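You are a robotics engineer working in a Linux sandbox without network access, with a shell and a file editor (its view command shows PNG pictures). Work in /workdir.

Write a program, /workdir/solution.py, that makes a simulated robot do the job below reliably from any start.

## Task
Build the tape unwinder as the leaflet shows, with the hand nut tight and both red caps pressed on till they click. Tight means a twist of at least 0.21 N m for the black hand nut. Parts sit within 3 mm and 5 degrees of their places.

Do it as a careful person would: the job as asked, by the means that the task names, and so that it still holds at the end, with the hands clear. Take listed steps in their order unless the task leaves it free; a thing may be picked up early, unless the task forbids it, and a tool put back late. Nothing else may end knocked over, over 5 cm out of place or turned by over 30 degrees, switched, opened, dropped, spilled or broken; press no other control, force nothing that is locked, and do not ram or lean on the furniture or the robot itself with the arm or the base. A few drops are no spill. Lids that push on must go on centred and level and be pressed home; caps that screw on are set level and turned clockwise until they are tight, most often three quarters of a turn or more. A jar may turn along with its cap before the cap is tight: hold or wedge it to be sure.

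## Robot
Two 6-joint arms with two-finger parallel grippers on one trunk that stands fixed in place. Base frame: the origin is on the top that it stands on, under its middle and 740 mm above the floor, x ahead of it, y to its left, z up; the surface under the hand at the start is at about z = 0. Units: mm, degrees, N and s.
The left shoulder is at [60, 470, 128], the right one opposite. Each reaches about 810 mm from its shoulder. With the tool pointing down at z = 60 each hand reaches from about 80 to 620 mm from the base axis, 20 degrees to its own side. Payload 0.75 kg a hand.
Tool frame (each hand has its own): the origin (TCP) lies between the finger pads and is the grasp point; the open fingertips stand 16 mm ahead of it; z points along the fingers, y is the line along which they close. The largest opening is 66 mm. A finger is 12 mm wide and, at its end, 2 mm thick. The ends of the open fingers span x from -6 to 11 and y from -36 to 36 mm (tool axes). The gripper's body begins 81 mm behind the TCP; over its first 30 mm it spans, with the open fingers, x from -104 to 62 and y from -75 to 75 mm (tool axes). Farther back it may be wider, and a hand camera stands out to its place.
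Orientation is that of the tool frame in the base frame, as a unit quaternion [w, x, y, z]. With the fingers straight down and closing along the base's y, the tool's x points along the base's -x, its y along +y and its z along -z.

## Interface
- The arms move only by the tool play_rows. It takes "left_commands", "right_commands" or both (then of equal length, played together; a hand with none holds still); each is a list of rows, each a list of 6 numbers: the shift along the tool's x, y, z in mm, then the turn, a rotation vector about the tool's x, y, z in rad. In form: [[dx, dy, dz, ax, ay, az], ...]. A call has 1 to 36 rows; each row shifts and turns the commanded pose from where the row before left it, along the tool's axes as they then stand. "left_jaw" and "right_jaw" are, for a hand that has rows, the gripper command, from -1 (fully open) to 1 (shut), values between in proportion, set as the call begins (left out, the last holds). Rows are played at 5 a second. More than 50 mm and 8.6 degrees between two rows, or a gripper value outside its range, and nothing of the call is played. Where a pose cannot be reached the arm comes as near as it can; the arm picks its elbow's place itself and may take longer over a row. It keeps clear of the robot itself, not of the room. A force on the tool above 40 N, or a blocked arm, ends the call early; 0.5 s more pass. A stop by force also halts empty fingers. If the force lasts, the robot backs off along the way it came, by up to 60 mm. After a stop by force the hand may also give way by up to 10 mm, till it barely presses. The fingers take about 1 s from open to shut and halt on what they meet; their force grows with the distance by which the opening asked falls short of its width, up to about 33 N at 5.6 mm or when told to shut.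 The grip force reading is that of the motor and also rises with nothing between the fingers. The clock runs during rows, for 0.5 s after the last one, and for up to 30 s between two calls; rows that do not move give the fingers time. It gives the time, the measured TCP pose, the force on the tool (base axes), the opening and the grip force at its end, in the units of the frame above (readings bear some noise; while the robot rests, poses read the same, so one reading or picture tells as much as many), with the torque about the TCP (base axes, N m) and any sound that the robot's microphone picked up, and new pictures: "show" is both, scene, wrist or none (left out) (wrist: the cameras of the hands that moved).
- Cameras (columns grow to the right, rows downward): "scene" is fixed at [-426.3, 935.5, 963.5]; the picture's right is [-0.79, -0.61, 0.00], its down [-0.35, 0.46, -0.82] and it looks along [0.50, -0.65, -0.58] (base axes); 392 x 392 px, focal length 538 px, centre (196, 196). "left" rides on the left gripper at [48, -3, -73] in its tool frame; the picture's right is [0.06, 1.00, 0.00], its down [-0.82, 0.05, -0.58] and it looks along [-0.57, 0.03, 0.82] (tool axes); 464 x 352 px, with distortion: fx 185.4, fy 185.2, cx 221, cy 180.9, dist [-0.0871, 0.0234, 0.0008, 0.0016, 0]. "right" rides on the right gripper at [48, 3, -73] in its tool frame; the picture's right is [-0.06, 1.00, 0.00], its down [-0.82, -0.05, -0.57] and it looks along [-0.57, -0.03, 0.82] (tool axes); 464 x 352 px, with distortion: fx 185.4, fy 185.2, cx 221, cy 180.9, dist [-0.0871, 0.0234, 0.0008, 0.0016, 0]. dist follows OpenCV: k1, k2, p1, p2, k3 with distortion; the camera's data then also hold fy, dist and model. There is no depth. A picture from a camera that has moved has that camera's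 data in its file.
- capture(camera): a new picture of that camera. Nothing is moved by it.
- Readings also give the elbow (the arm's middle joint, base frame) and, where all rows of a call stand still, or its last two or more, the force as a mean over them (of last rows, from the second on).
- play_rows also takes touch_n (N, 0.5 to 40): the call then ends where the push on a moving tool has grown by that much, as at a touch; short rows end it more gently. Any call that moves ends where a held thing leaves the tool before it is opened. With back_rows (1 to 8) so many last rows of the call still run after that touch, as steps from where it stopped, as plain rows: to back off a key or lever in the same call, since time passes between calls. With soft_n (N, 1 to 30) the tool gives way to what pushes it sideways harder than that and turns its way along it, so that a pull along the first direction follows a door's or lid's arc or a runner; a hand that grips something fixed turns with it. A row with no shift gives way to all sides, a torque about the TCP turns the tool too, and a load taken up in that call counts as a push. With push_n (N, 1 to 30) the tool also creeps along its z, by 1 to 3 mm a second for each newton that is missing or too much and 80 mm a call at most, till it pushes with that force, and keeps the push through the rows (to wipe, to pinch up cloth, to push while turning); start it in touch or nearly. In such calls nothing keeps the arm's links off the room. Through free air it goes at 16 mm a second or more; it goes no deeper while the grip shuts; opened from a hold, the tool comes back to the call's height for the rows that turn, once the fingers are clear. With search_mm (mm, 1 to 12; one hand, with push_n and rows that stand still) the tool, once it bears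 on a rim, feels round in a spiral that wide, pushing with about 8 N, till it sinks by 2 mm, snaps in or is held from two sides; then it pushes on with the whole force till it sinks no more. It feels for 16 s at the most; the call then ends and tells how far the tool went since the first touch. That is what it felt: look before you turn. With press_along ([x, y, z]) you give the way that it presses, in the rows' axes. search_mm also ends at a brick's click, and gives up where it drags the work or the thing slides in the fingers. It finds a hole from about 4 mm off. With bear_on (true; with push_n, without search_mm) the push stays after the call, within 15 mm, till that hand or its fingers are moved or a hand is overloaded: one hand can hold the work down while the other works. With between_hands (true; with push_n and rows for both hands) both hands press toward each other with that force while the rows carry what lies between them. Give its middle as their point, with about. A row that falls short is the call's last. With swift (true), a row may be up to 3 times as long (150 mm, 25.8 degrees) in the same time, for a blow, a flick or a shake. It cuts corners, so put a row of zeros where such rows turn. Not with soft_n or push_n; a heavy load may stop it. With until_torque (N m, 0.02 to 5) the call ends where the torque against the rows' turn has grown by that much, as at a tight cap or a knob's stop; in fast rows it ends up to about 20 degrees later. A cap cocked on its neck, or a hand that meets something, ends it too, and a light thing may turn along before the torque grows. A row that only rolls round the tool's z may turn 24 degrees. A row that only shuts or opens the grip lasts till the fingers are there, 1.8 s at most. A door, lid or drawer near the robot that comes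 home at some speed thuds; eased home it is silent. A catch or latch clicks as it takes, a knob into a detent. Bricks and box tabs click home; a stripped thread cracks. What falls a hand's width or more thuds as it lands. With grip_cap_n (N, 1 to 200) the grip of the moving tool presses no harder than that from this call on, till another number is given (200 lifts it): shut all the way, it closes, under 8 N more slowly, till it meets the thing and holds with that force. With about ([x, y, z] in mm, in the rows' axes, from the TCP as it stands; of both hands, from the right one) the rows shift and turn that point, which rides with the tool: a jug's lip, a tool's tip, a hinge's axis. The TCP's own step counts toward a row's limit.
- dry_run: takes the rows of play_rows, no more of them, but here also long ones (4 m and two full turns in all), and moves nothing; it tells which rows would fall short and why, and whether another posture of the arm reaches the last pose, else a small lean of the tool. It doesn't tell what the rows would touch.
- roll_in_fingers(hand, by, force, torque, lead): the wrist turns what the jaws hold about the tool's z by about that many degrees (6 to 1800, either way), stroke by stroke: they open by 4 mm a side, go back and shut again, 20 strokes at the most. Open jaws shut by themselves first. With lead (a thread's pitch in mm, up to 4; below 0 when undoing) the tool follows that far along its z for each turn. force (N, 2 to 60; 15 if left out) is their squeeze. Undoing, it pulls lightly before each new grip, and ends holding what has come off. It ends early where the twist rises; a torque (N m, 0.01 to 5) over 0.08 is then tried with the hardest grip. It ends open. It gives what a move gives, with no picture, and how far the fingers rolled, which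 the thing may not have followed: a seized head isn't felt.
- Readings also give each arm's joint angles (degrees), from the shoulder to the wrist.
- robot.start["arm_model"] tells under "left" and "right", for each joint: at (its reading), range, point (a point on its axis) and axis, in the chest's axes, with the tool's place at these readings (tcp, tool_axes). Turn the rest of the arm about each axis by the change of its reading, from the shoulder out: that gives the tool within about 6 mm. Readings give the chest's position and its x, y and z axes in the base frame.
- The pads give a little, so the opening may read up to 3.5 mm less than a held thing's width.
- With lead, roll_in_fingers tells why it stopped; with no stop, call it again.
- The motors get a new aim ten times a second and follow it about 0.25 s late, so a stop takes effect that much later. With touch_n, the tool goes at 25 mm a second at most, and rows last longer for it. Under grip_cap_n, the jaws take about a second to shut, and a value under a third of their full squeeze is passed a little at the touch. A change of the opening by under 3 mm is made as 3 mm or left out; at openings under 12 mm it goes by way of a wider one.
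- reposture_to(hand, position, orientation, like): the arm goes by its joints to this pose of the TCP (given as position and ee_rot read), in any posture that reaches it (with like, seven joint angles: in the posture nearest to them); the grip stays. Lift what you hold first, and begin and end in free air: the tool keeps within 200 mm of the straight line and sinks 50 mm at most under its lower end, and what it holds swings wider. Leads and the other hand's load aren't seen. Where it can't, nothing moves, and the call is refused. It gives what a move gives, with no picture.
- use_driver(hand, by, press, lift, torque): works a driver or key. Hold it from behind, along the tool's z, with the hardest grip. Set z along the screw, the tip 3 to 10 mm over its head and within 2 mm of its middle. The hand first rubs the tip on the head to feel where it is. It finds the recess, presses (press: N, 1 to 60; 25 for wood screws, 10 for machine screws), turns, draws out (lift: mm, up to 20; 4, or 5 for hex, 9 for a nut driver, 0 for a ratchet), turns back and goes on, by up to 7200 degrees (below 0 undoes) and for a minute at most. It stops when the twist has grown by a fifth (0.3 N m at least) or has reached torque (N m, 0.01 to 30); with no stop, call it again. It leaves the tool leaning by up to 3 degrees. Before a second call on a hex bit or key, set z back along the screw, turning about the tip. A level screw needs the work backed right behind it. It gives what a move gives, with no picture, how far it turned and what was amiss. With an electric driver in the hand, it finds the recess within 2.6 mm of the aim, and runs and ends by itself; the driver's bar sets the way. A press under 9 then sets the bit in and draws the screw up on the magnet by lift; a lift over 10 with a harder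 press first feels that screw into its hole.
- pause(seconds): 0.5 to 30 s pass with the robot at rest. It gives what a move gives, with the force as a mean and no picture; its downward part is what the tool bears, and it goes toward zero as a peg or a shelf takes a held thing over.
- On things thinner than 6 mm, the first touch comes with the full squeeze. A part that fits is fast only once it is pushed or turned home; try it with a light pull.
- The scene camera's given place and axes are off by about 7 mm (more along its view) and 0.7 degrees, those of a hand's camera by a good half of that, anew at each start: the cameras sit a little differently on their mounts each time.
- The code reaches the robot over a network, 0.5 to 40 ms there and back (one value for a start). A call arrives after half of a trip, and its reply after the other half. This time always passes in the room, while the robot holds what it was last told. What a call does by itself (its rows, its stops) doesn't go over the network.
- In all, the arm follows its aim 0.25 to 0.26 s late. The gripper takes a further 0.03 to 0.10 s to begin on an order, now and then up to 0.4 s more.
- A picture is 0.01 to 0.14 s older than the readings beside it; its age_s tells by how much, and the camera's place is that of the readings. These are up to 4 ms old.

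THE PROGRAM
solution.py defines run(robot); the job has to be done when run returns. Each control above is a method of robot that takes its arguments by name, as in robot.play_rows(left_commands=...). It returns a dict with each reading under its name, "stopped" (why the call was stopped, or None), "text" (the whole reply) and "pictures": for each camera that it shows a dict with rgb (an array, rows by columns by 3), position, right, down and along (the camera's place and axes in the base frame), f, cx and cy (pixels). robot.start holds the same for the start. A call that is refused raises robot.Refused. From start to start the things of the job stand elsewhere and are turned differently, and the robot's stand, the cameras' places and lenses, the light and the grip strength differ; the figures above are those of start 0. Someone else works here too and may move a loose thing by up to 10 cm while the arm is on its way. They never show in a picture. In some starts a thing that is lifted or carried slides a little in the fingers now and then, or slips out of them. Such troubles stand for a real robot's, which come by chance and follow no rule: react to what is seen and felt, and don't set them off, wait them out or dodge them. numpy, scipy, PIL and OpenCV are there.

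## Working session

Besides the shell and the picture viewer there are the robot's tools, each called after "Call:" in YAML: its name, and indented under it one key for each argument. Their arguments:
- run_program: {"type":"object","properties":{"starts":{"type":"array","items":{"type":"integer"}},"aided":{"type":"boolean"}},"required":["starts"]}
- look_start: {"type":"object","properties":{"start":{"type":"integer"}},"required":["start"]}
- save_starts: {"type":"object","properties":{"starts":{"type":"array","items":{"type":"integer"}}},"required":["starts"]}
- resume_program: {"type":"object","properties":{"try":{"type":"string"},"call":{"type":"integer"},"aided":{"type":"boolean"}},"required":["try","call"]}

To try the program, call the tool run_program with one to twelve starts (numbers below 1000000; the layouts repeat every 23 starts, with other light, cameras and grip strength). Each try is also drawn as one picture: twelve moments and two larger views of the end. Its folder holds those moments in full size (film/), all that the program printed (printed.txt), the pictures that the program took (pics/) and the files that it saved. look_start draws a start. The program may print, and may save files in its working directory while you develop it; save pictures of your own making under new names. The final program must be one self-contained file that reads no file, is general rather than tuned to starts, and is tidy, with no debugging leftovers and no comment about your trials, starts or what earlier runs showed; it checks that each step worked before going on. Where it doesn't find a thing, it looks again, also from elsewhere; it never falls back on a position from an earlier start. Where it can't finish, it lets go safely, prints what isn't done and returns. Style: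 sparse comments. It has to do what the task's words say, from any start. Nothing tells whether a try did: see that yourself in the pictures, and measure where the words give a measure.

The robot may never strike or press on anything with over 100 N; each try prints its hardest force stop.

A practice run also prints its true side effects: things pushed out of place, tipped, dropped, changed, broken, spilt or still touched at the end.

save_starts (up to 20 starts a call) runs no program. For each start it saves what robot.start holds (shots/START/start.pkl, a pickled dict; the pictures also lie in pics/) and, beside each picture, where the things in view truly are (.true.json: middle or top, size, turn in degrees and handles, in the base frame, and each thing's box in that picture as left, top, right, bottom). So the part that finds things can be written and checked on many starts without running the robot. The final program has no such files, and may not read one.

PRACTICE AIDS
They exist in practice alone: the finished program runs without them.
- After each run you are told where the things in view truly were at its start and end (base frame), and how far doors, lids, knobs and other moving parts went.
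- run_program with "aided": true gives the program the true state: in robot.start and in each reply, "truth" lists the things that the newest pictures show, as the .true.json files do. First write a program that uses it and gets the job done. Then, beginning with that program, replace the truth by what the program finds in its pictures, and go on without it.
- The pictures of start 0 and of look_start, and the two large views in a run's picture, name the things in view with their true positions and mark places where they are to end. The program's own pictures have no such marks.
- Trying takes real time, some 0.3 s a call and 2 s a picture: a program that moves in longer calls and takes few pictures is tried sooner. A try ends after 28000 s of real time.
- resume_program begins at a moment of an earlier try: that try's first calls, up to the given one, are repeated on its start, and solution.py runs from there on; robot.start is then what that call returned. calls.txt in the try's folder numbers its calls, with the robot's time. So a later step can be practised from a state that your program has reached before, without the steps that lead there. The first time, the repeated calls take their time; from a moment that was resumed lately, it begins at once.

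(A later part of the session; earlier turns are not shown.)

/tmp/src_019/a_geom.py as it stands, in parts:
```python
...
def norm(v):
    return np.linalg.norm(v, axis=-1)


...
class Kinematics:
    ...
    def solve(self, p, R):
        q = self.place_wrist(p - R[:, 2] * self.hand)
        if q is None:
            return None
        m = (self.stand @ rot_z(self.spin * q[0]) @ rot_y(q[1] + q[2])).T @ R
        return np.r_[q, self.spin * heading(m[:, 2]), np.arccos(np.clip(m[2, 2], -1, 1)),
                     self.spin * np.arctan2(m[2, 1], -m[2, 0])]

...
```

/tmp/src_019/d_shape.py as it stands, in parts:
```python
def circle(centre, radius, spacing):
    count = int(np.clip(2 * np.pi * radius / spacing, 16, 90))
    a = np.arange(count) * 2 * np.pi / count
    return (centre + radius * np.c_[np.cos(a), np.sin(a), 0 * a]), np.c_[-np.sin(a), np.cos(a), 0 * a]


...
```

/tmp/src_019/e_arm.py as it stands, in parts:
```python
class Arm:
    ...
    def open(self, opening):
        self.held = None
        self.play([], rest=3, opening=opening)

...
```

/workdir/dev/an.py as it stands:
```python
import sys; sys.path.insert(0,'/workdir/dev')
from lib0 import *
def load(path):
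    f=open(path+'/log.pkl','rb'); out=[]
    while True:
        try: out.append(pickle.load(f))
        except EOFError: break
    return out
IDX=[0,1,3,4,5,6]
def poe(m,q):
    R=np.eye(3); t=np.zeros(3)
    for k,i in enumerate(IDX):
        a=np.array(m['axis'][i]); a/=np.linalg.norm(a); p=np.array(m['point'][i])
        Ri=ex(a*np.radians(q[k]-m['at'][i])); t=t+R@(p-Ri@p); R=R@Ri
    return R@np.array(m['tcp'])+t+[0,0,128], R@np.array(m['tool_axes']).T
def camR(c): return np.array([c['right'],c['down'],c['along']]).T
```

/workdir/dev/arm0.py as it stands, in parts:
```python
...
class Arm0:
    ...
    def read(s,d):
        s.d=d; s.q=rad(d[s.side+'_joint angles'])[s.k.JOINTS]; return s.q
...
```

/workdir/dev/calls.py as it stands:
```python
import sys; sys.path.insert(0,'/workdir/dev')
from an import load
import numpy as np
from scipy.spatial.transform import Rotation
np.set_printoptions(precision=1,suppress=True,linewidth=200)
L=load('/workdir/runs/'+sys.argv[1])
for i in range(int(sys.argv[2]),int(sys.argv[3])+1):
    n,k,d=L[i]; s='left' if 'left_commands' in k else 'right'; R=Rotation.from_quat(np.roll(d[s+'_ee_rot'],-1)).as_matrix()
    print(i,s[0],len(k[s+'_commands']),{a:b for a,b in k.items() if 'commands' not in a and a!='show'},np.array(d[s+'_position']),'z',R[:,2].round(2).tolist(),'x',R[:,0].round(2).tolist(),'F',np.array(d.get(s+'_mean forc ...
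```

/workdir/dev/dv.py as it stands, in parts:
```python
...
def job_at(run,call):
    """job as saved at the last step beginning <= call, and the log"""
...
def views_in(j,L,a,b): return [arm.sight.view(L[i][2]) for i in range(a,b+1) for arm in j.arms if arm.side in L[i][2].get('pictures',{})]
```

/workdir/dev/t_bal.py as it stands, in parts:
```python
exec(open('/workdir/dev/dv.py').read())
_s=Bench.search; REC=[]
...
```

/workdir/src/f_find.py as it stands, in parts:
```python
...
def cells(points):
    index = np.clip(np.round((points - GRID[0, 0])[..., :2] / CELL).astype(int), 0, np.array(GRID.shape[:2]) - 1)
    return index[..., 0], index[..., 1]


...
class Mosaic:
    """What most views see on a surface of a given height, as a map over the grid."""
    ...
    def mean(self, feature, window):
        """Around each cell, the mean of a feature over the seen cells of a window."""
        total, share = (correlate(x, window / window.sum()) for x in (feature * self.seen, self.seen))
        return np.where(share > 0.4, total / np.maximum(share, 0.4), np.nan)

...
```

```bash
cd /workdir; sed -n '/^def finger_outline/,/^def slides/p' src/c_calib.py | sed -n '55,140p'
```

```text
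    def place(self, view):
        view.tool = p, R = self.kin.pose(view.q + self.offsets)
        view.p, view.R = p + R @ self.mount[0], R @ self.mount[1]

    def past_fingers(self, width, margin=0.012):
        eye, axes = self.mount
        covered = np.zeros(self.pixel_rays.shape[:2], bool)
        for side in (1, -1):
            far, tip_far, tip_near, near, knuckle, outward, inside = (
                np.vstack([FINGER, FINGER_KNUCKLE, FINGER_KNUCKLE + [0, 30, 0], [2, 14, -30]])
                + [0, width / 2, 0]) * [1, side, 1] - eye

            def within(a, b):
                normal = unit(np.cross(a, b))
                return self.pixel_rays @ (normal @ axes * np.sign(normal @ inside)) > -margin

            covered |= within(far, tip_far) & ((within(tip_far, tip_near) & within(tip_near, near))
                                               | (within(knuckle, outward) & ~within(tip_near, near)))
        return ~covered

    def fit_mount(self, fingers):
        """Finds the camera's place from the fingers in a picture whose background is averaged away."""
        eye, axes = self.mount
        points, tangents = finger_outline(fingers.width)
        fingers.p, fingers.R = eye, axes
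        _, normals, _ = fingers.outline(points, tangents)
        shifts = lattice(1.0, 16, 16, 16)
        few = slice(None, None, 4)
        pixels = fingers.project(points[few] - shifts[:, None])
        shade = np.minimum(fingers.image.max(2), 130)
        step = sample(shade, pixels + 2 * normals[few]) - sample(shade, pixels - 2 * normals[few])
        fingers.p = eye + shifts[np.abs(step).mean(1).argmax()]
        for reach in (3, 3, 2, 2):
            H, g = fingers.equations(points, tangents, fingers.p, reach)
            fingers.p = fingers.p - np.linalg.solve(H[:3, :3] + np.eye(3), g[:3])
        self.mount = fingers.p, axes


def match_features(views):
    """Pairs of views, and the rays in which both see the same spot."""
    sift = cv2.SIFT_create(nfeatures=900, contrastThreshold=0.015, enable_precise_upscale=True)
    found = {}
    for i, view in enumerate(views):
        grey = cv2.cvtColor(view.rgb, cv2.COLOR_RGB2GRAY)
        spots, marks = sift.detectAndCompute(grey, cv2.erode(view.clear, np.ones((9, 9))))
        if len(spots) > 10:
            found[i] = view.lens.rays([spot.pt for spot in spots]), np.sqrt(marks / marks.sum(1, keepdims=True))
    pairs = []
    for i, j in itertools.combinations(found, 2):
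        likeness = found[i][1] @ found[j][1].T
        best = likeness.argmax(1)
        second, first = np.sqrt(np.maximum(2 - 2 * np.partition(likeness, -2, 1)[:, -2:], 0)).T
        good = np.flatnonzero((first < 0.75 * second) & (likeness.argmax(0)[best] == np.arange(len(best))))
        if len(good) >= 6 and norm(views[i].p - views[j].p) > 20:
            pairs.append((np.full(len(good), i), np.full(len(good), j), found[i][0][good], found[j][0][best[good]]))
    if not pairs:
        raise Trouble("the hand cameras show nothing to calibrate on")
    return join(pairs)


def slides(lever):
```

View /workdir/runs/020_start119/film.png

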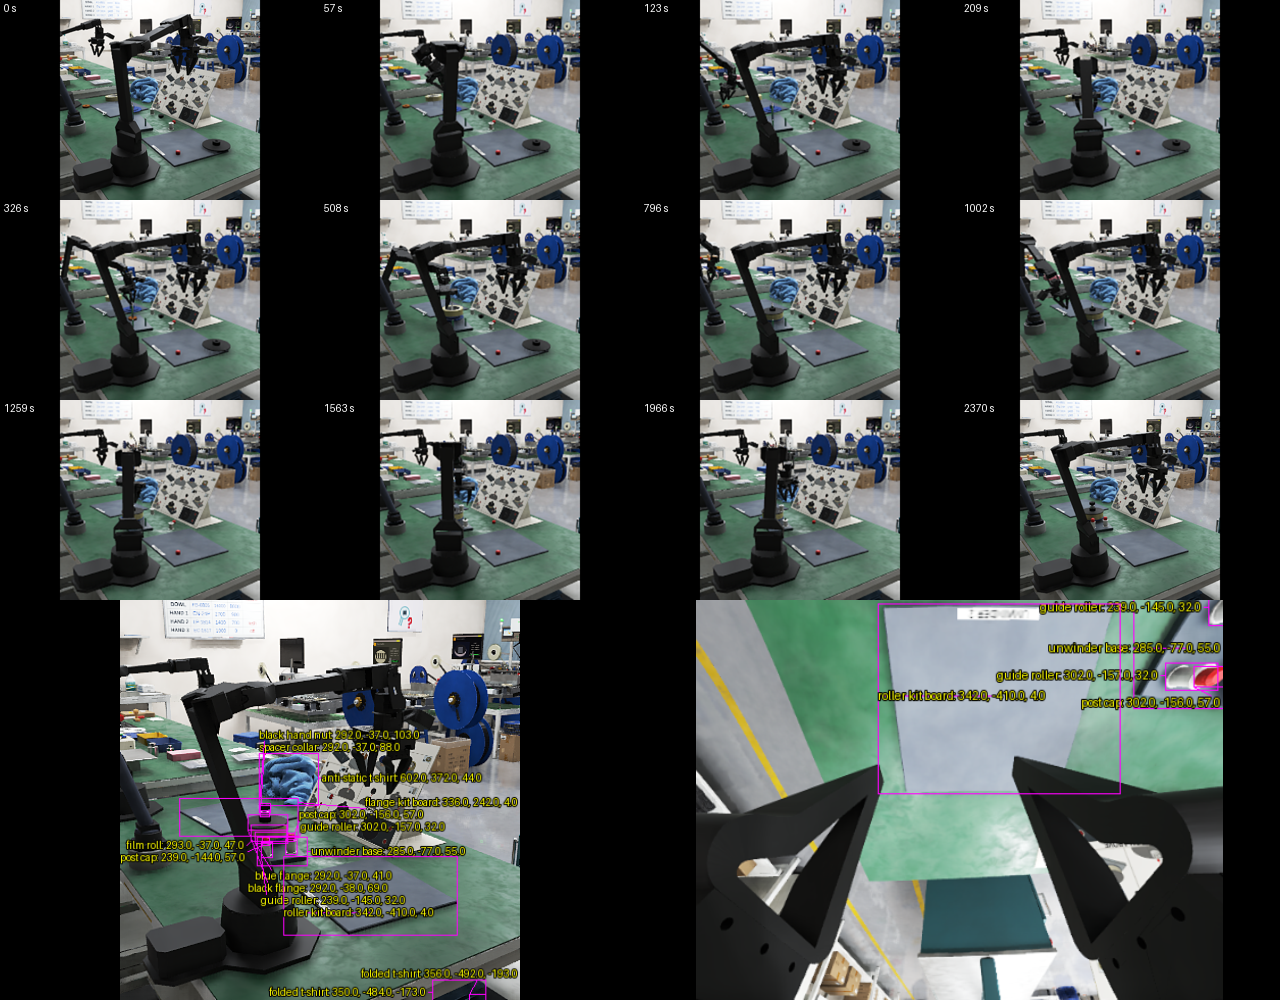

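```bash
cd /workdir; cat > /tmp/a.py <<'E'
from PIL import Image
import glob
ims=[]
for s in range(23):
    f=glob.glob(f'shots/{s}/pics/*scene.png')[0]; ims.append(Image.open(f).convert('RGB').resize((280,280)))
W=Image.new('RGB',(280*6,280*4))
for i,m in enumerate(ims): W.paste(m,(280*(i%6),280*(i//6)))
W.save('/tmp/m.png')
E
python3 /tmp/a.py
```

```text
(no output)
```

View /tmp/m.png

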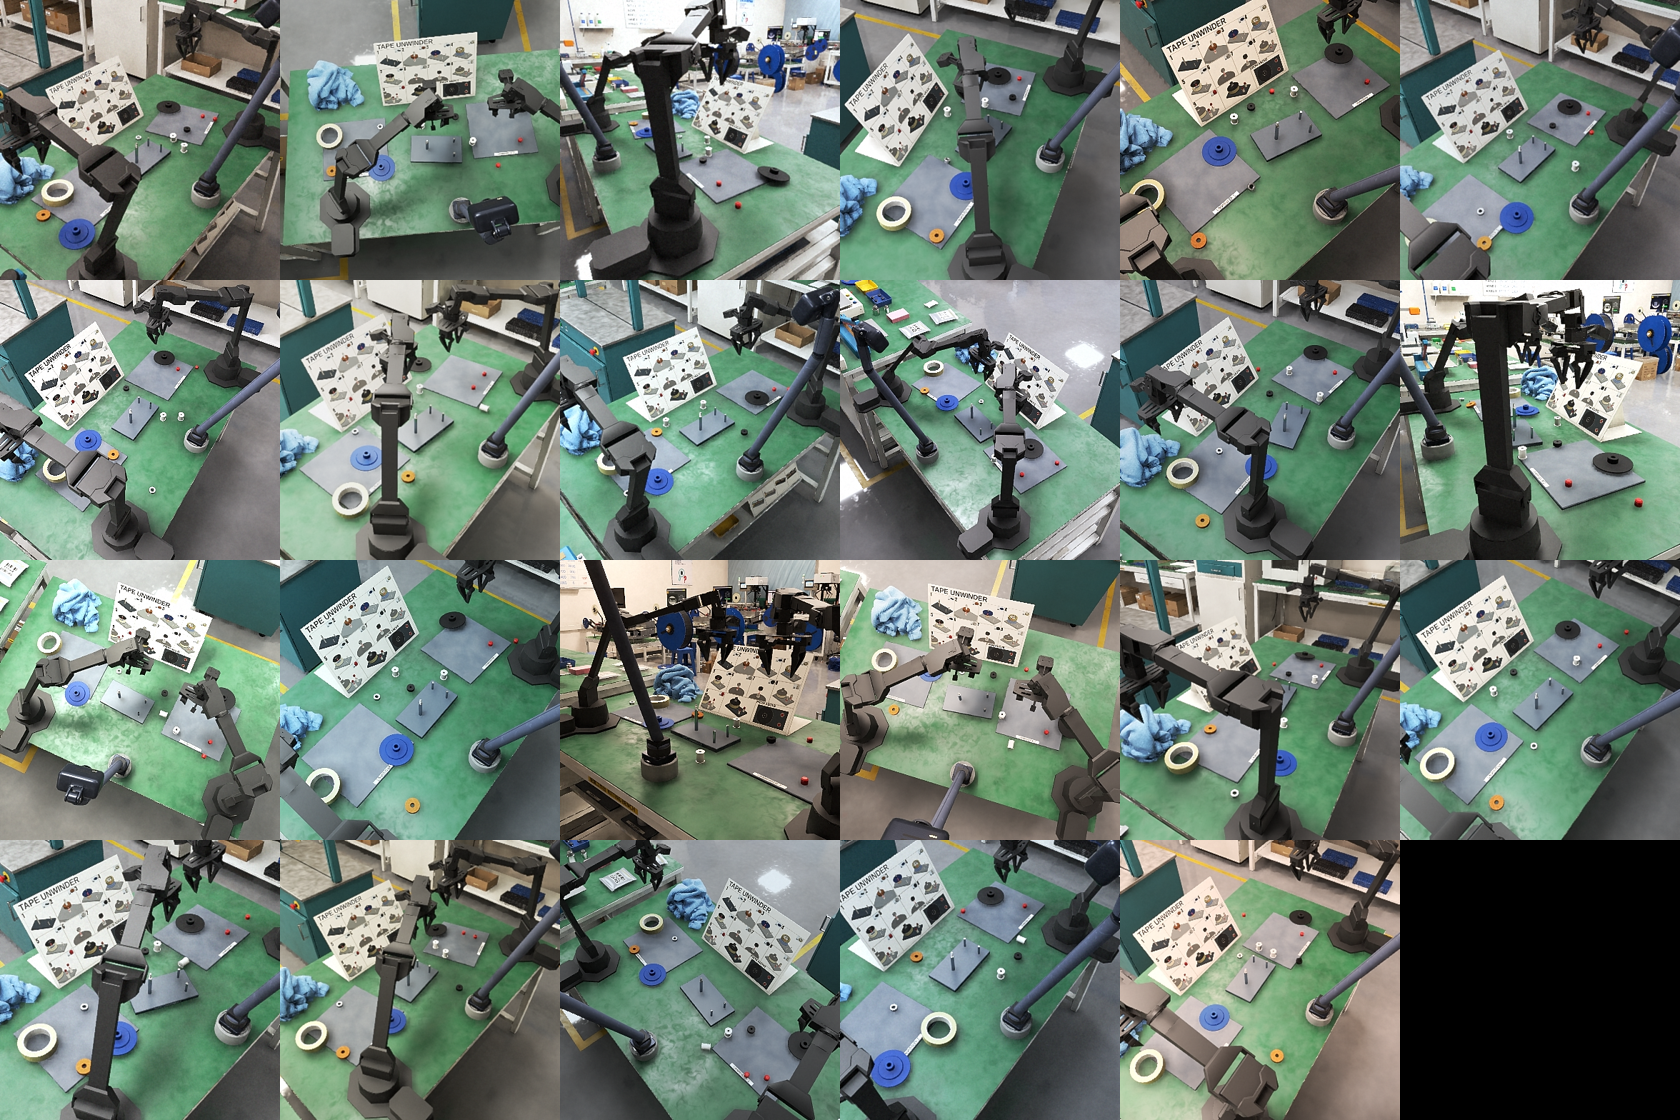

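```bash
cd /workdir; cat > /tmp/a.py <<'E'
exec(open('dev/dv.py').read())
j,L=job_at('020_start119',215); b=j.bench
ims=[]
for n in (213,215,220,222,224,229):
    v=views_in(j,L,n,n)[0]; im=(255*(v.rgb/255.)**0.8).astype(np.uint8)[::-1,::-1].copy(); cv2.putText(im,str(n),(5,15),0,0.5,(255,255,0),1); ims.append(im)
V=views_in(j,L,1,38); M=Mosaic(V,6.); im=M.colour.astype(np.uint8).copy(); im[b.clutter>0]=im[b.clutter>0]//2+np.uint8([100,0,100]); im[~b.top]//=3
C=b.cloud; 
for p in C[C[:,2]>25]: cv2.circle(im,tuple(int(x) for x in cells(p)[::-1]),1,(255,0,0) if p[2]>100 else (255,255,0),-1)
cv2.imwrite('/tmp/m.png',np.vstack([np.hstack(ims[:3]),np.hstack(ims[3:]),cv2.resize(im[::-1,::-1],(1392,755))])[...,::-1])
E
python3 /tmp/a.py 0
```

```text
(no output)
```

View /tmp/m.png

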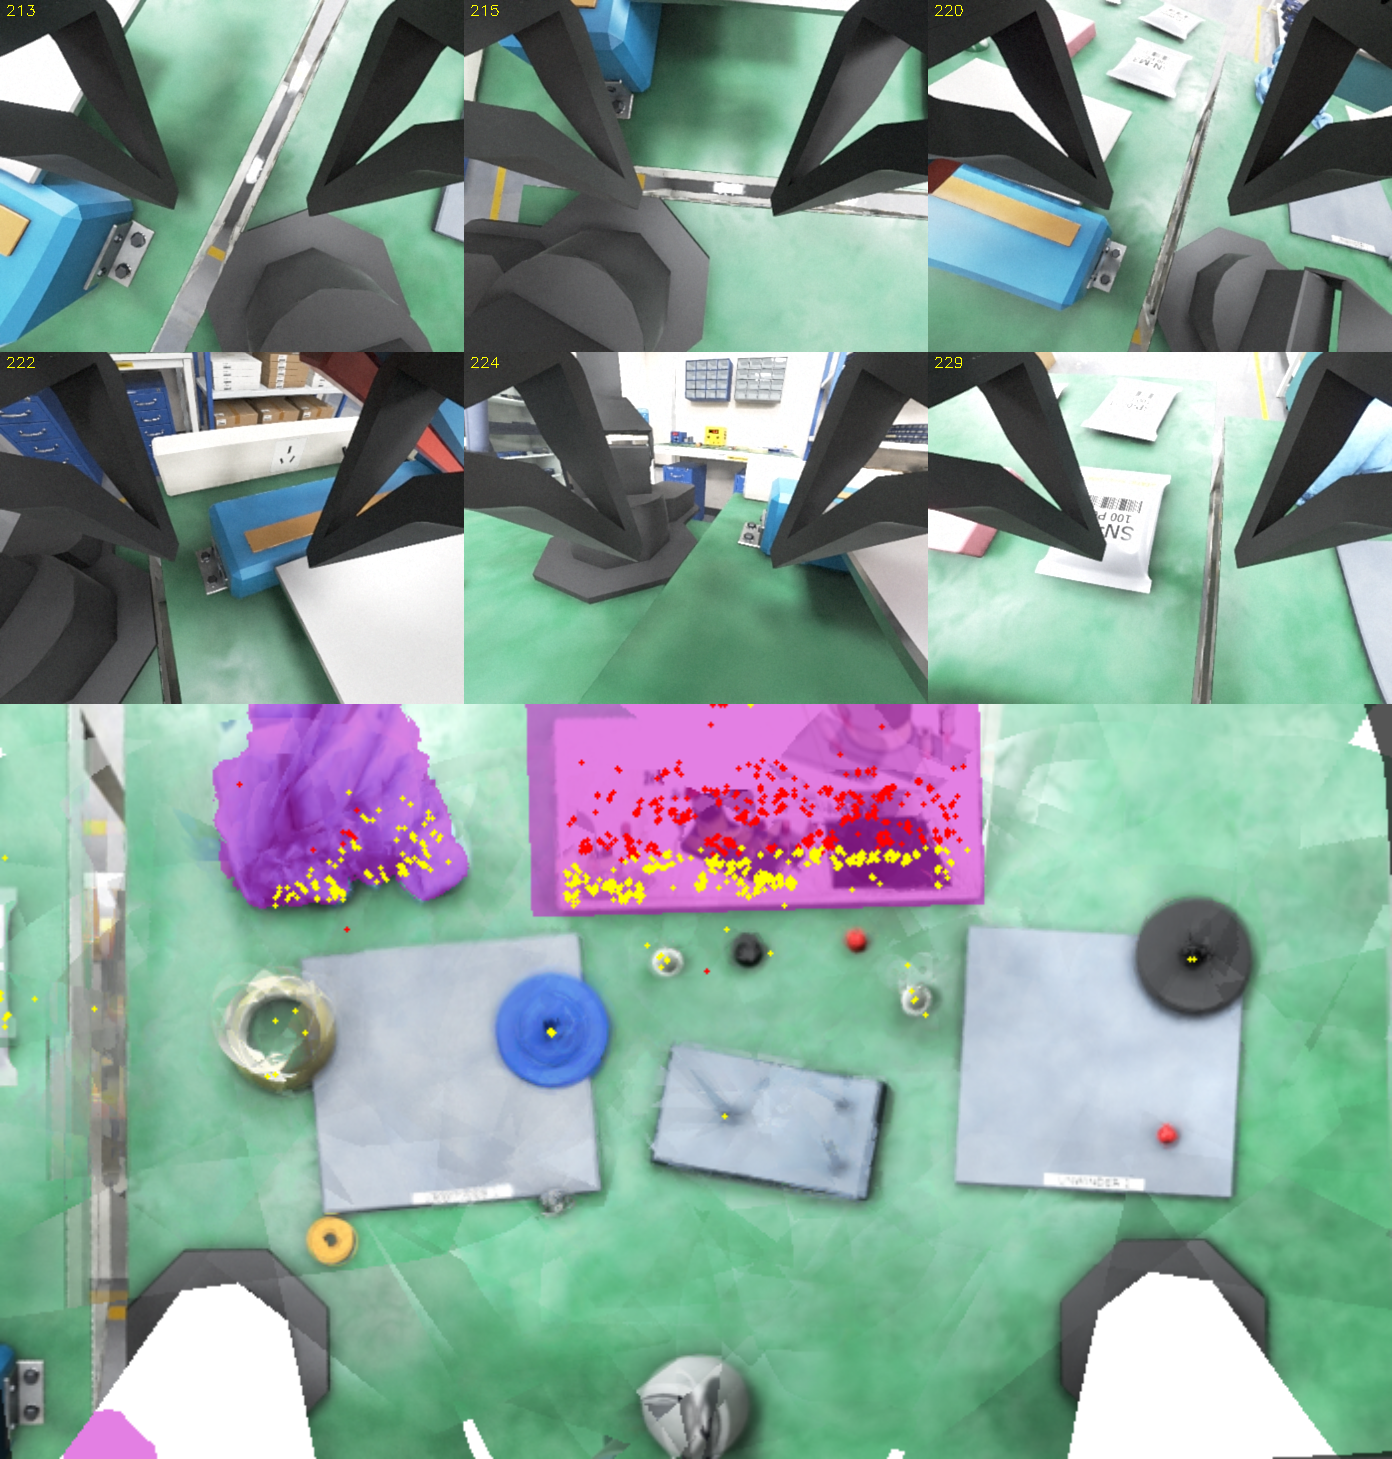

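```bash
cd /workdir; cat > /tmp/a.py <<'E'
import pickle,numpy as np
R=[]
for i in (0,1):
    try: R+=pickle.load(open(f'/tmp/bal{i}.pkl','rb'))
    except Exception as e: print(e)
print(len(R))
def feats(rows):
    if not rows: return 0,0,0,0
    ev=np.concatenate([r[2] for r in rows]); plain=ev.sum()/(len(ev)+10)
    ded=[];bal=[];num=den=0
    for px,nm,e in rows:
        d=np.linalg.norm(px[:,None]-px[None],axis=2); w=1/np.exp(-0.5*(d/1.5)**2).sum(1); num+=(w*e).sum(); den+=w.sum()
        a=np.arctan2(nm[:,1],nm[:,0]); 
        A=(nm.T*w)@nm; E=(nm.T*(w*e))@nm
        bal.append((np.linalg.eigvals(np.linalg.solve(A+np.eye(2)*0.5,E)).real.min(),w.sum()))
    bal=np.array(bal)
    return plain,num/(den+5),np.average(bal[:,0],weights=bal[:,1]),np.mean(bal[:,0])
T=[];F=[]
for run,k,sc,d,tilt,taken,rows in R:
    f=feats(rows)
    (T if d<12 else F).append((f,run,k,round(d),tilt,taken,len(rows)))
for i,n in enumerate(('plain','dedupe','balw','bal')):
    t=np.sort([x[0][i] for x in T if x[3]<7]); f=np.sort([x[0][i] for x in F if not x[5] and x[3]>25])[::-1]
    print(n,'true low',t[:14].round(2),'\n    false high',f[:14].round(2),len(t),len(f))
for x in sorted([x for x in T if x[3]<7],key=lambda x:x[0][2])[:10]: print(np.round(x[0],2),x[1:])
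for x in sorted([x for x in F if x[3]>25],key=lambda x:-x[0][2])[:10]: print('F',np.round(x[0],2),x[1:])
E
python3 /tmp/a.py
```

```text
[Errno 2] No such file or directory: '/tmp/bal1.pkl'
250
plain true low [0.26 0.3  0.33 0.36 0.41 0.41 0.42 0.42 0.44 0.46 0.48 0.52 0.52 0.53] 
    false high [0.52 0.5  0.45 0.4  0.39 0.39 0.38 0.36 0.35 0.35 0.34 0.33 0.33 0.32] 126 64
dedupe true low [0.34 0.34 0.36 0.38 0.47 0.49 0.5  0.5  0.5  0.51 0.53 0.55 0.56 0.57] 
    false high [0.42 0.39 0.34 0.33 0.27 0.26 0.25 0.24 0.23 0.23 0.22 0.22 0.22 0.22] 126 64
balw true low [0.22 0.25 0.28 0.3  0.36 0.36 0.37 0.4  0.41 0.41 0.42 0.49 0.5  0.5 ] 
    false high [0.22 0.2  0.2  0.2  0.19 0.16 0.14 0.14 0.11 0.11 0.11 0.1  0.09 0.09] 126 64
bal true low [0.23 0.25 0.26 0.28 0.35 0.35 0.37 0.38 0.4  0.42 0.42 0.44 0.46 0.47] 
    false high [0.22 0.21 0.21 0.2  0.19 0.15 0.14 0.13 0.13 0.12 0.11 0.1  0.1  0.09] 126 64
[0.26 0.36 0.22 0.23] ('tart53', 'guide roller', 5, 90, True, 6)
[0.3  0.38 0.25 0.25] ('tart30', 'guide roller', 4, 90, True, 6)
[0.36 0.34 0.28 0.28] ('tart29', 'red cap', 3, 90, False, 4)
[0.33 0.34 0.3  0.26] ('tart35', 'red cap', 4, 90, False, 6)
[0.42 0.51 0.36 0.35] ('tart30', 'guide roller', 3, 90, False, 6)
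[0.42 0.5  0.36 0.35] ('tart53', 'guide roller', 3, 90, False, 6)
[0.41 0.47 0.37 0.37] ('tart44', 'guide roller', 4, 90, True, 4)
[0.41 0.49 0.4  0.38] ('tart44', 'guide roller', 4, 90, False, 4)
[0.48 0.53 0.41 0.4 ] ('tart32', 'guide roller', 4, 90, False, 6)
[0.46 0.5  0.41 0.42] ('tart35', 'guide roller', 3, 90, False, 6)
F [0.38 0.38 0.31 0.32] ('tart45', 'hand nut', 260, 49, True, 6)
F [0.36 0.36 0.28 0.28] ('tart49', 'spacer collar', 245, 26, True, 6)
F [0.31 0.32 0.27 0.27] ('tart49', 'spacer collar', 320, 26, True, 6)
F [0.33 0.32 0.27 0.27] ('tart45', 'hand nut', 169, 49, True, 6)
F [0.27 0.28 0.26 0.26] ('tart39', 'spacer collar', 355, 0, True, 6)
F [0.28 0.28 0.24 0.24] ('tart45', 'hand nut', 111, 49, True, 6)
F [0.29 0.3  0.23 0.23] ('tart45', 'hand nut', 189, 49, True, 6)
F [0.3  0.29 0.22 0.23] ('tart41', 'guide roller', 558, 0, True, 6)
F [0.32 0.27 0.22 0.22] ('tart35', 'guide roller', 288, 90, np.False_, 6)
F [0.32 0.26 0.22 0.22] ('tart32', 'guide roller', 252, 90, True, 6)
```

```bash
cd /workdir; for r in 117 120 121 118; do echo == $r; sed -n '/===== hand nut/,$p' runs/020_start$r/log.txt | grep -E 'search|pick|INJ|survey' | grep -v 'search $' | cut -c1-230 | sed -n '3,12p'; done; echo; sed -n '/===== hand nut/,$p' runs/020_start122/log.txt | sed -n '12,34p' | cut -c1-200;  python3 dev/calls.py 020_start122 296 301 | cut -c1-250
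```

```text
== 117
 248      INJECTED DROP at [315.4, -134.6, 121.8] width 0.0
 255    search 0.26 0.18 *0.36 0.29 0.27 0.28 0.32 0.17 0.23 0.30 0.33 0.24 0.17 [ 287.26 -124.64   22.71] tilt 79.1 [([280.0, -122.0, 16.0], 145)]
 258    search 0.37 *0.38 0.23 0.30 0.24 0.27 0.30 0.34 0.25 0.15 0.28 0.26 0.22 0.33 0.26 [ 282.47 -121.68   16.99] tilt 147.3 [([280.0, -122.0, 16.0], 145)]
 258   pick right cost 10.7 hold pitch 135 tool tilt 12 hold [10.13  0.    2.87] goal [ 432.95 -434.55   14.3 ]
 261    TROUBLE in pick the hand nut has been moved
 268    search 0.37 0.35 0.20 0.30 0.29 0.17 0.31 0.22 0.08 0.20 *0.33 0.30 0.28 0.17 0.33 0.26 0.30 [ 213.63 -168.61   14.73] tilt 78.7 [([280.0, -122.0, 16.0], 145)]
 271    search 0.25 0.43 0.41 0.31 0.26 *0.38 0.42 0.38 0.30 0.24 0.32 [220.45 -33.34  33.5 ] tilt 20.7 [([280.0, -122.0, 16.0], 145)]
 274    search 0.23 0.32 0.23 -0.15 0.33 0.25 0.23 0.26 0.65 -0.15 0.36 0.29 0.30 0.25 -0.05 0.22 0.29 *0.41 0.27 0.27 0.23 0.22 0.21 0.25 0.24 0.27 0.33 [232.1   58.74  71.14] tilt 22.2 [([280.0, -122.0, 16.0], 145)]
 278    search 0.26 0.28 0.46 0.00 0.07 *0.48 0.41 0.18 0.28 0.36 0.13 0.34 0.18 0.22 0.22 0.18 0.20 0.18 0.17 0.22 0.22 0.33 0.32 0.35 0.30 0.32 0.39 [275.21 -75.36  23.92] tilt 149.6 [([280.0, -122.0, 16.0], 145)]
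 303    search nut*0.39 nut0.41 nut0.20 nut0.28 nut0.29 nut0.23 nut0.30 nut0.23 nut0.43 nut0.57 nut0.17 nut0.19 nut0.18 nut0.21 nut0.23 nut0.25 nut0.24 nut0.18 nut0.16 nut0.16 nut0.20 nut0.19 nut0.17 nut0.19 nut0.20 nut0.19 roller
== 120
 278      INJECTED DROP at [312.0, -21.8, 136.2] width 0.0
 283    search 0.00 0.39 0.43 0.25 0.24 -0.15 0.24 0.29 0.22 0.26 0.25 0.24 0.20 0.24 0.30 0.23 0.28 0.28 0.24 0.24 0.16 0.19 0.17 0.42 *0.43 0.42 0.39 [324.33 -62.15  76.08] tilt 178.1 [([330.0, -62.0, 75.0], 180)]
 286    search 0.40 0.36 0.07 0.19 0.40 0.23 0.00 -0.15 0.46 *0.58 0.17 0.23 0.30 0.30 0.30 0.35 0.25 0.22 0.23 0.23 0.23 0.22 0.19 0.20 0.40 0.42 0.39 [249.76   2.66  25.22] tilt 88.7 [([330.0, -62.0, 75.0], 180)]
 290    search 0.34 0.29 0.26 -0.15 0.27 0.00 0.00 0.21 0.41 0.32 0.00 0.54 0.36 0.28 0.39 0.17 0.16 0.18 0.26 0.19 0.32 0.34 0.32 0.19 0.51 0.51 *0.55 [338.68 -48.58  78.28] tilt 23.0 [([330.0, -62.0, 75.0], 180)]
 294    search 0.35 0.36 0.25 0.23 0.00 *0.54 0.14 0.17 0.14 0.43 0.36 0.18 0.33 0.31 0.30 0.23 0.22 0.23 0.23 0.20 0.19 0.10 0.28 0.17 0.34 0.36 0.19 [250.58  23.48  24.53] tilt 92.3 [([330.0, -62.0, 75.0], 180)]
 320    search nut0.29 nut0.28 nut0.27 nut0.20 nut0.27 nut0.19 nut0.31 nut0.45 nut0.38 nut0.25 nut0.20 nut0.18 nut0.17 nut0.19 nut0.19 nut0.19 nut0.17 nut0.16 nut0.16 nut0.17 nut0.24 nut0.16 nut0.46 nut0.47 nut0.47 nut*0.47 roller
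 320   survey: base [303.94 -66.83  -0.  ] -90.7 boards 2; guide roller [ 449 -123   16] 0; red cap [ 255 -449   16] 0; red cap [ 178 -355    8] 0; guide roller [ 126 -144   16] 0; hand nut [325 -62  75] 180
 325    search 0.44 0.50 -0.15 0.00 0.44 0.23 0.18 0.28 0.14 *0.58 0.00 0.21 0.27 0.30 0.33 0.34 0.26 0.24 0.23 0.23 0.22 0.23 0.23 0.44 0.43 0.44 0.41 [249.48  12.83  28.61] tilt 88.2 [([330.0, -62.0, 75.0], 180)]
 329    search 0.36 -0.15 0.34 0.27 0.22 0.34 0.00 -0.15 0.33 0.38 0.34 0.47 0.42 0.40 0.29 0.28 0.35 0.18 0.19 0.28 0.30 0.33 0.32 0.21 0.12 0.45 *0.58 [348.33 -41.8   72.19] tilt 22.8 [([330.0, -62.0, 75.0], 180)]
 333    search 0.18 0.34 0.11 0.30 0.17 0.12 0.16 0.04 -0.15 0.00 0.36 0.23 0.25 *0.33 0.23 0.23 0.25 0.16 0.20 0.22 0.07 0.14 0.12 0.19 0.33 0.34 0.17 [322.08  -5.92  82.59] tilt 32.2 [([330.0, -62.0, 75.0], 180)]
== 121
 243      INJECTED DROP at [299.4, 69.2, 146.0] width 0.0
 249    search 0.26 0.54 0.42 0.54 0.21 0.12 0.24 0.26 0.35 0.23 0.38 0.54 0.21 0.20 0.12 0.19 0.19 0.22 0.20 0.20 0.21 0.26 0.25 0.25 0.25 *0.55 0.54 [340.17  53.92  74.82] tilt 180.0 [([342.0, 55.0, 75.0], 180)]
 252    search *0.47 0.47 0.11 0.21 0.15 0.34 0.47 0.28 0.00 0.27 0.37 0.47 0.17 0.13 0.16 0.05 0.21 0.20 0.20 0.20 0.23 0.21 0.20 0.22 0.25 0.18 0.47 [340.22  53.5   74.93] tilt 180.0 [([342.0, 55.0, 75.0], 180)]
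 257    search *0.47 0.45 0.22 0.25 0.47 0.09 0.44 0.23 0.37 0.29 0.34 0.47 0.18 0.15 0.14 0.22 0.22 0.19 0.19 0.18 0.23 0.25 0.23 0.24 0.24 0.21 0.47 [340.14  53.43  74.69] tilt 180.0 [([342.0, 55.0, 75.0], 180)]
 262    search *0.46 0.46 0.15 0.27 0.45 0.23 0.11 0.26 0.37 0.31 0.39 0.46 0.18 0.12 0.12 0.03 0.22 0.20 0.19 0.20 0.23 0.26 0.21 0.25 0.24 0.21 0.46 [339.89  53.74  75.03] tilt 179.2 [([342.0, 55.0, 75.0], 180)]
 267    search *0.48 0.48 0.16 0.30 0.14 0.47 0.25 0.25 0.34 0.00 0.22 0.47 0.18 0.13 0.11 0.22 0.23 0.19 0.19 0.21 0.22 0.28 0.24 0.25 0.24 0.19 0.47 [340.08  53.4   74.99] tilt 180.0 [([342.0, 55.0, 75.0], 180)]
 272    search 0.50 0.17 0.50 0.32 *0.50 0.13 0.23 0.33 0.00 0.33 0.38 0.50 0.16 0.14 0.14 0.24 0.23 0.18 0.20 0.21 0.24 0.27 0.23 0.23 0.25 0.20 0.50 [339.96  53.56  74.7 ] tilt 178.6 [([342.0, 55.0, 75.0], 180)]
 297    search nut0.24 nut0.37 nut0.31 nut0.26 nut0.26 nut0.24 nut0.23 nut0.24 nut0.28 nut0.25 nut0.53 nut0.25 nut0.21 nut0.25 nut0.27 nut0.21 nut0.23 nut0.30 nut0.16 nut0.16 nut0.18 nut0.18 nut0.23 nut0.18 nut0.22 nut*0.53 roller
 297   survey: base [287.86  30.     0.  ] -90.1 boards 2; guide roller [182 -37  15] 0; red cap [ 272 -351   18] 0; guide roller [113 -82  15] 0; hand nut [340  54  75] 180; red cap [ 196 -422   12] 68
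 303    search *0.49 0.15 0.47 0.48 0.25 0.10 0.27 0.20 0.00 0.37 0.39 0.48 0.19 0.12 0.22 0.22 0.21 0.19 0.23 0.19 0.22 0.22 0.25 0.24 0.24 0.20 0.48 [339.78  53.91  74.92] tilt 180.0 [([342.0, 55.0, 75.0], 180)]
== 118
 220      INJECTED DROP at [275.0, 0.8, 155.4] width 0.0
 226    search 0.46 0.46 0.29 0.23 0.25 0.34 0.11 0.21 0.25 0.33 *0.49 0.24 0.25 0.13 0.19 0.24 0.02 -0.07 0.21 0.17 0.28 0.22 0.47 0.45 0.46 0.23 0.21 [315.1   -8.77  30.09] tilt 91.7 [([273.0, 2.0, 75.0], 0)]
 230    search 0.31 0.40 0.44 0.39 0.29 0.24 0.43 0.50 *0.73 [228.93  84.7   36.34] tilt 89.1 [([273.0, 2.0, 75.0], 0)]
 234    search 0.32 -0.15 0.32 0.27 0.33 0.00 0.21 -0.15 0.34 0.31 0.14 *0.43 0.41 0.31 0.26 0.30 0.16 0.17 0.17 0.21 0.30 0.24 0.34 0.31 0.35 0.14 0.36 [306.29  38.83  81.85] tilt 30.2 [([273.0, 2.0, 75.0], 0)]
 237    search 0.18 0.43 0.26 0.26 0.02 0.08 0.27 0.44 *0.51 0.00 0.48 0.20 0.18 0.17 0.21 0.23 0.19 0.20 0.19 0.24 0.23 0.22 0.22 0.42 0.43 0.28 0.20 [313.26 -25.77  23.98] tilt 93.9 [([273.0, 2.0, 75.0], 0)]
 262    search nut0.30 nut0.28 nut0.26 nut0.29 nut0.24 nut0.29 nut0.57 nut0.49 nut0.30 nut0.30 nut0.16 nut0.19 nut0.15 nut0.19 nut0.19 nut0.20 nut0.18 nut0.20 nut0.17 nut0.16 nut0.17 nut*0.57 nut0.57 nut0.57 nut0.19 nut0.17 roller
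 262   survey: base [263.    -3.14   0.01] -100.4 boards 2; guide roller [455 -70  17] 0; guide roller [ 331 -172   26] 0; red cap [ 451 -352   19] 0; red cap [ 254 -379   18] 0; hand nut [274   1  76] 0
 268    search 0.44 0.44 *0.43 0.23 0.37 0.12 0.43 0.21 0.30 0.34 0.39 0.25 0.26 0.10 0.18 0.23 0.07 0.05 0.04 0.17 0.21 0.23 0.44 0.44 0.44 0.18 0.20 [256.17 -26.1   34.83] tilt 91.6 [([273.0, 2.0, 75.0], 0)]
 272    search 0.24 0.31 0.54 -0.15 0.25 -0.15 -0.15 -0.15 0.25 0.00 0.29 0.30 0.25 0.24 0.09 *0.44 0.28 0.32 0.28 0.23 0.23 0.22 0.53 0.53 0.52 0.34 0.34 [281.06  67.16  76.49] tilt 150.6 [([273.0, 2.0, 75.0], 0)]
 276    search 0.17 0.20 0.49 -0.15 0.25 0.20 -0.15 0.00 0.31 0.30 0.26 0.24 0.23 0.18 0.18 0.18 0.11 0.24 0.25 0.23 0.26 0.30 0.30 *0.50 0.50 0.28 0.29 [274.36  -2.01  73.43] tilt 0.0 [([273.0, 2.0, 75.0], 0)]

 282    base True [-0.06  0.23] 0.02 score 0.61 n 809
 282   inspect None [([288.0, 134.0, 75.0], 180)]
 285    search 0.48 0.47 0.23 0.30 0.00 0.26 0.19 0.21 0.11 0.24 0.24 0.25 0.24 0.16 0.47 *0.47 0.22 0.16 0.20 0.17 0.17 0.24 0.28 0.20 0.23 0.23 0.17 [288.83 135.34  75.47] tilt 180.0 [([288.0, 134.0
 288    search *0.45 0.00 0.49 0.00 0.45 0.25 0.27 0.14 0.27 0.27 0.28 0.21 0.20 0.21 0.44 0.44 0.21 0.24 0.19 0.21 0.21 0.21 0.25 0.33 0.38 0.32 0.23 [288.95 135.41  74.93] tilt 178.7 [([288.0, 134.0
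 288   pick left cost 12.9 hold pitch 135 tool tilt 46 hold [10.13  0.    5.37] goal [405.09 617.05  14.3 ]
 291    settle 2 miss [-0.03  0.1  -0.06] 0.4
 295    lower gap -0.9: 12(0.0,-0.6)f4 4(0.3,-0.1)f4 -1(0.2,0.3)f4
 297    hold [ 6.59  0.1  10.7 ] [-0.54  0.02  0.84] moved [-3.72  0.1   7.19] 12.0 score 0.32>0.49 [([286.0, 136.0, 89.0], 178)]
 297   width 28.2
 299      TROUBLE in travel the left arm was held up on its way
 299     TROUBLE in bring the hand nut is not held so that it can be put there
 299     TROUBLE in bring the hand nut is not held so that it can be put there
 299     TROUBLE in bring the hand nut is not held so that it can be put there
 299     TROUBLE in bring the hand nut is not held so that it can be put there
 299     TROUBLE in bring the hand nut is not held so that it can be put there
 299     TROUBLE in bring the hand nut is not held so that it can be put there
 299   lower gap 156.8: 
 301   HEARD thud
 303    base True [-0.08 -0.05] 0.02 score 0.66 n 803
 303   inspect None [([333.0, 229.0, 21.0], 46)]
 303    TROUBLE in locate the hand nut was not found
 328    search 
 328    search nut*0.67 roller0.52 roller*0.69 roller*0.44 roller0.17 roller0.28 roller0.28 roller0.28 roller0.32 roller0.13 roller0.29 roller0.22 roller0.25 cap*0.68 cap*0.77
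296 l 5 {'left_jaw': 1.0} [284.5 127.6  77.3] z [0.01, 0.7, -0.71] x [0.11, 0.71, 0.7] F [-0.3  0.5  4.8] M [0.1, 0.04, 0.07] w 28.2 q [ 65.  42.  65. -19. 113. -33.] 
297 l 7 {} [283.2 129.7  91.7] z [-0.0, 0.72, -0.69] x [0.13, 0.69, 0.72] F [ 0.1 -0.6 -5.9] M [-0.33, 0.0, -0.08] w 28.2 q [ 65.  42.  64. -20. 116. -34.] 
298 l 36 {} [284.9 130.6 157.6] z [0.01, 0.72, -0.7] x [0.14, 0.69, 0.71] F [ 0.6 -0.7 -5.9] M [-0.3, -0.02, -0.09] w 28.2 q [ 65.  38.  57. -22. 125. -39.] 
299 l 3 {} [285.5 149.9 165.8] z [0.01, 0.71, -0.7] x [0.14, 0.69, 0.71] F [  6.5 -15.5   0.7] M [0.22, 0.16, 0.13] w 28.2 q [ 64.  34.  64. -22. 123. -39.] 
300 l 9 {'touch_n': 1.5} [285.5 150.8 166.6] z [0.01, 0.71, -0.7] x [0.14, 0.69, 0.71] F [ 0.8 -2.3  0.4] M [0.07, -0.01, 0.02] w 28.2 q [ 64.  33.  64. -22. 123. -39.] 
301 l 3 {'left_jaw': -0.36363636363636354} [285.5 150.7 166.6] z [0.01, 0.71, -0.7] x [0.14, 0.69, 0.71] F [-1.1  2.4 -0.6] M [-0.04, -0.01, -0.01] w 45.3 q [ 64.  33.  64. -22. 123. -39.] 
```

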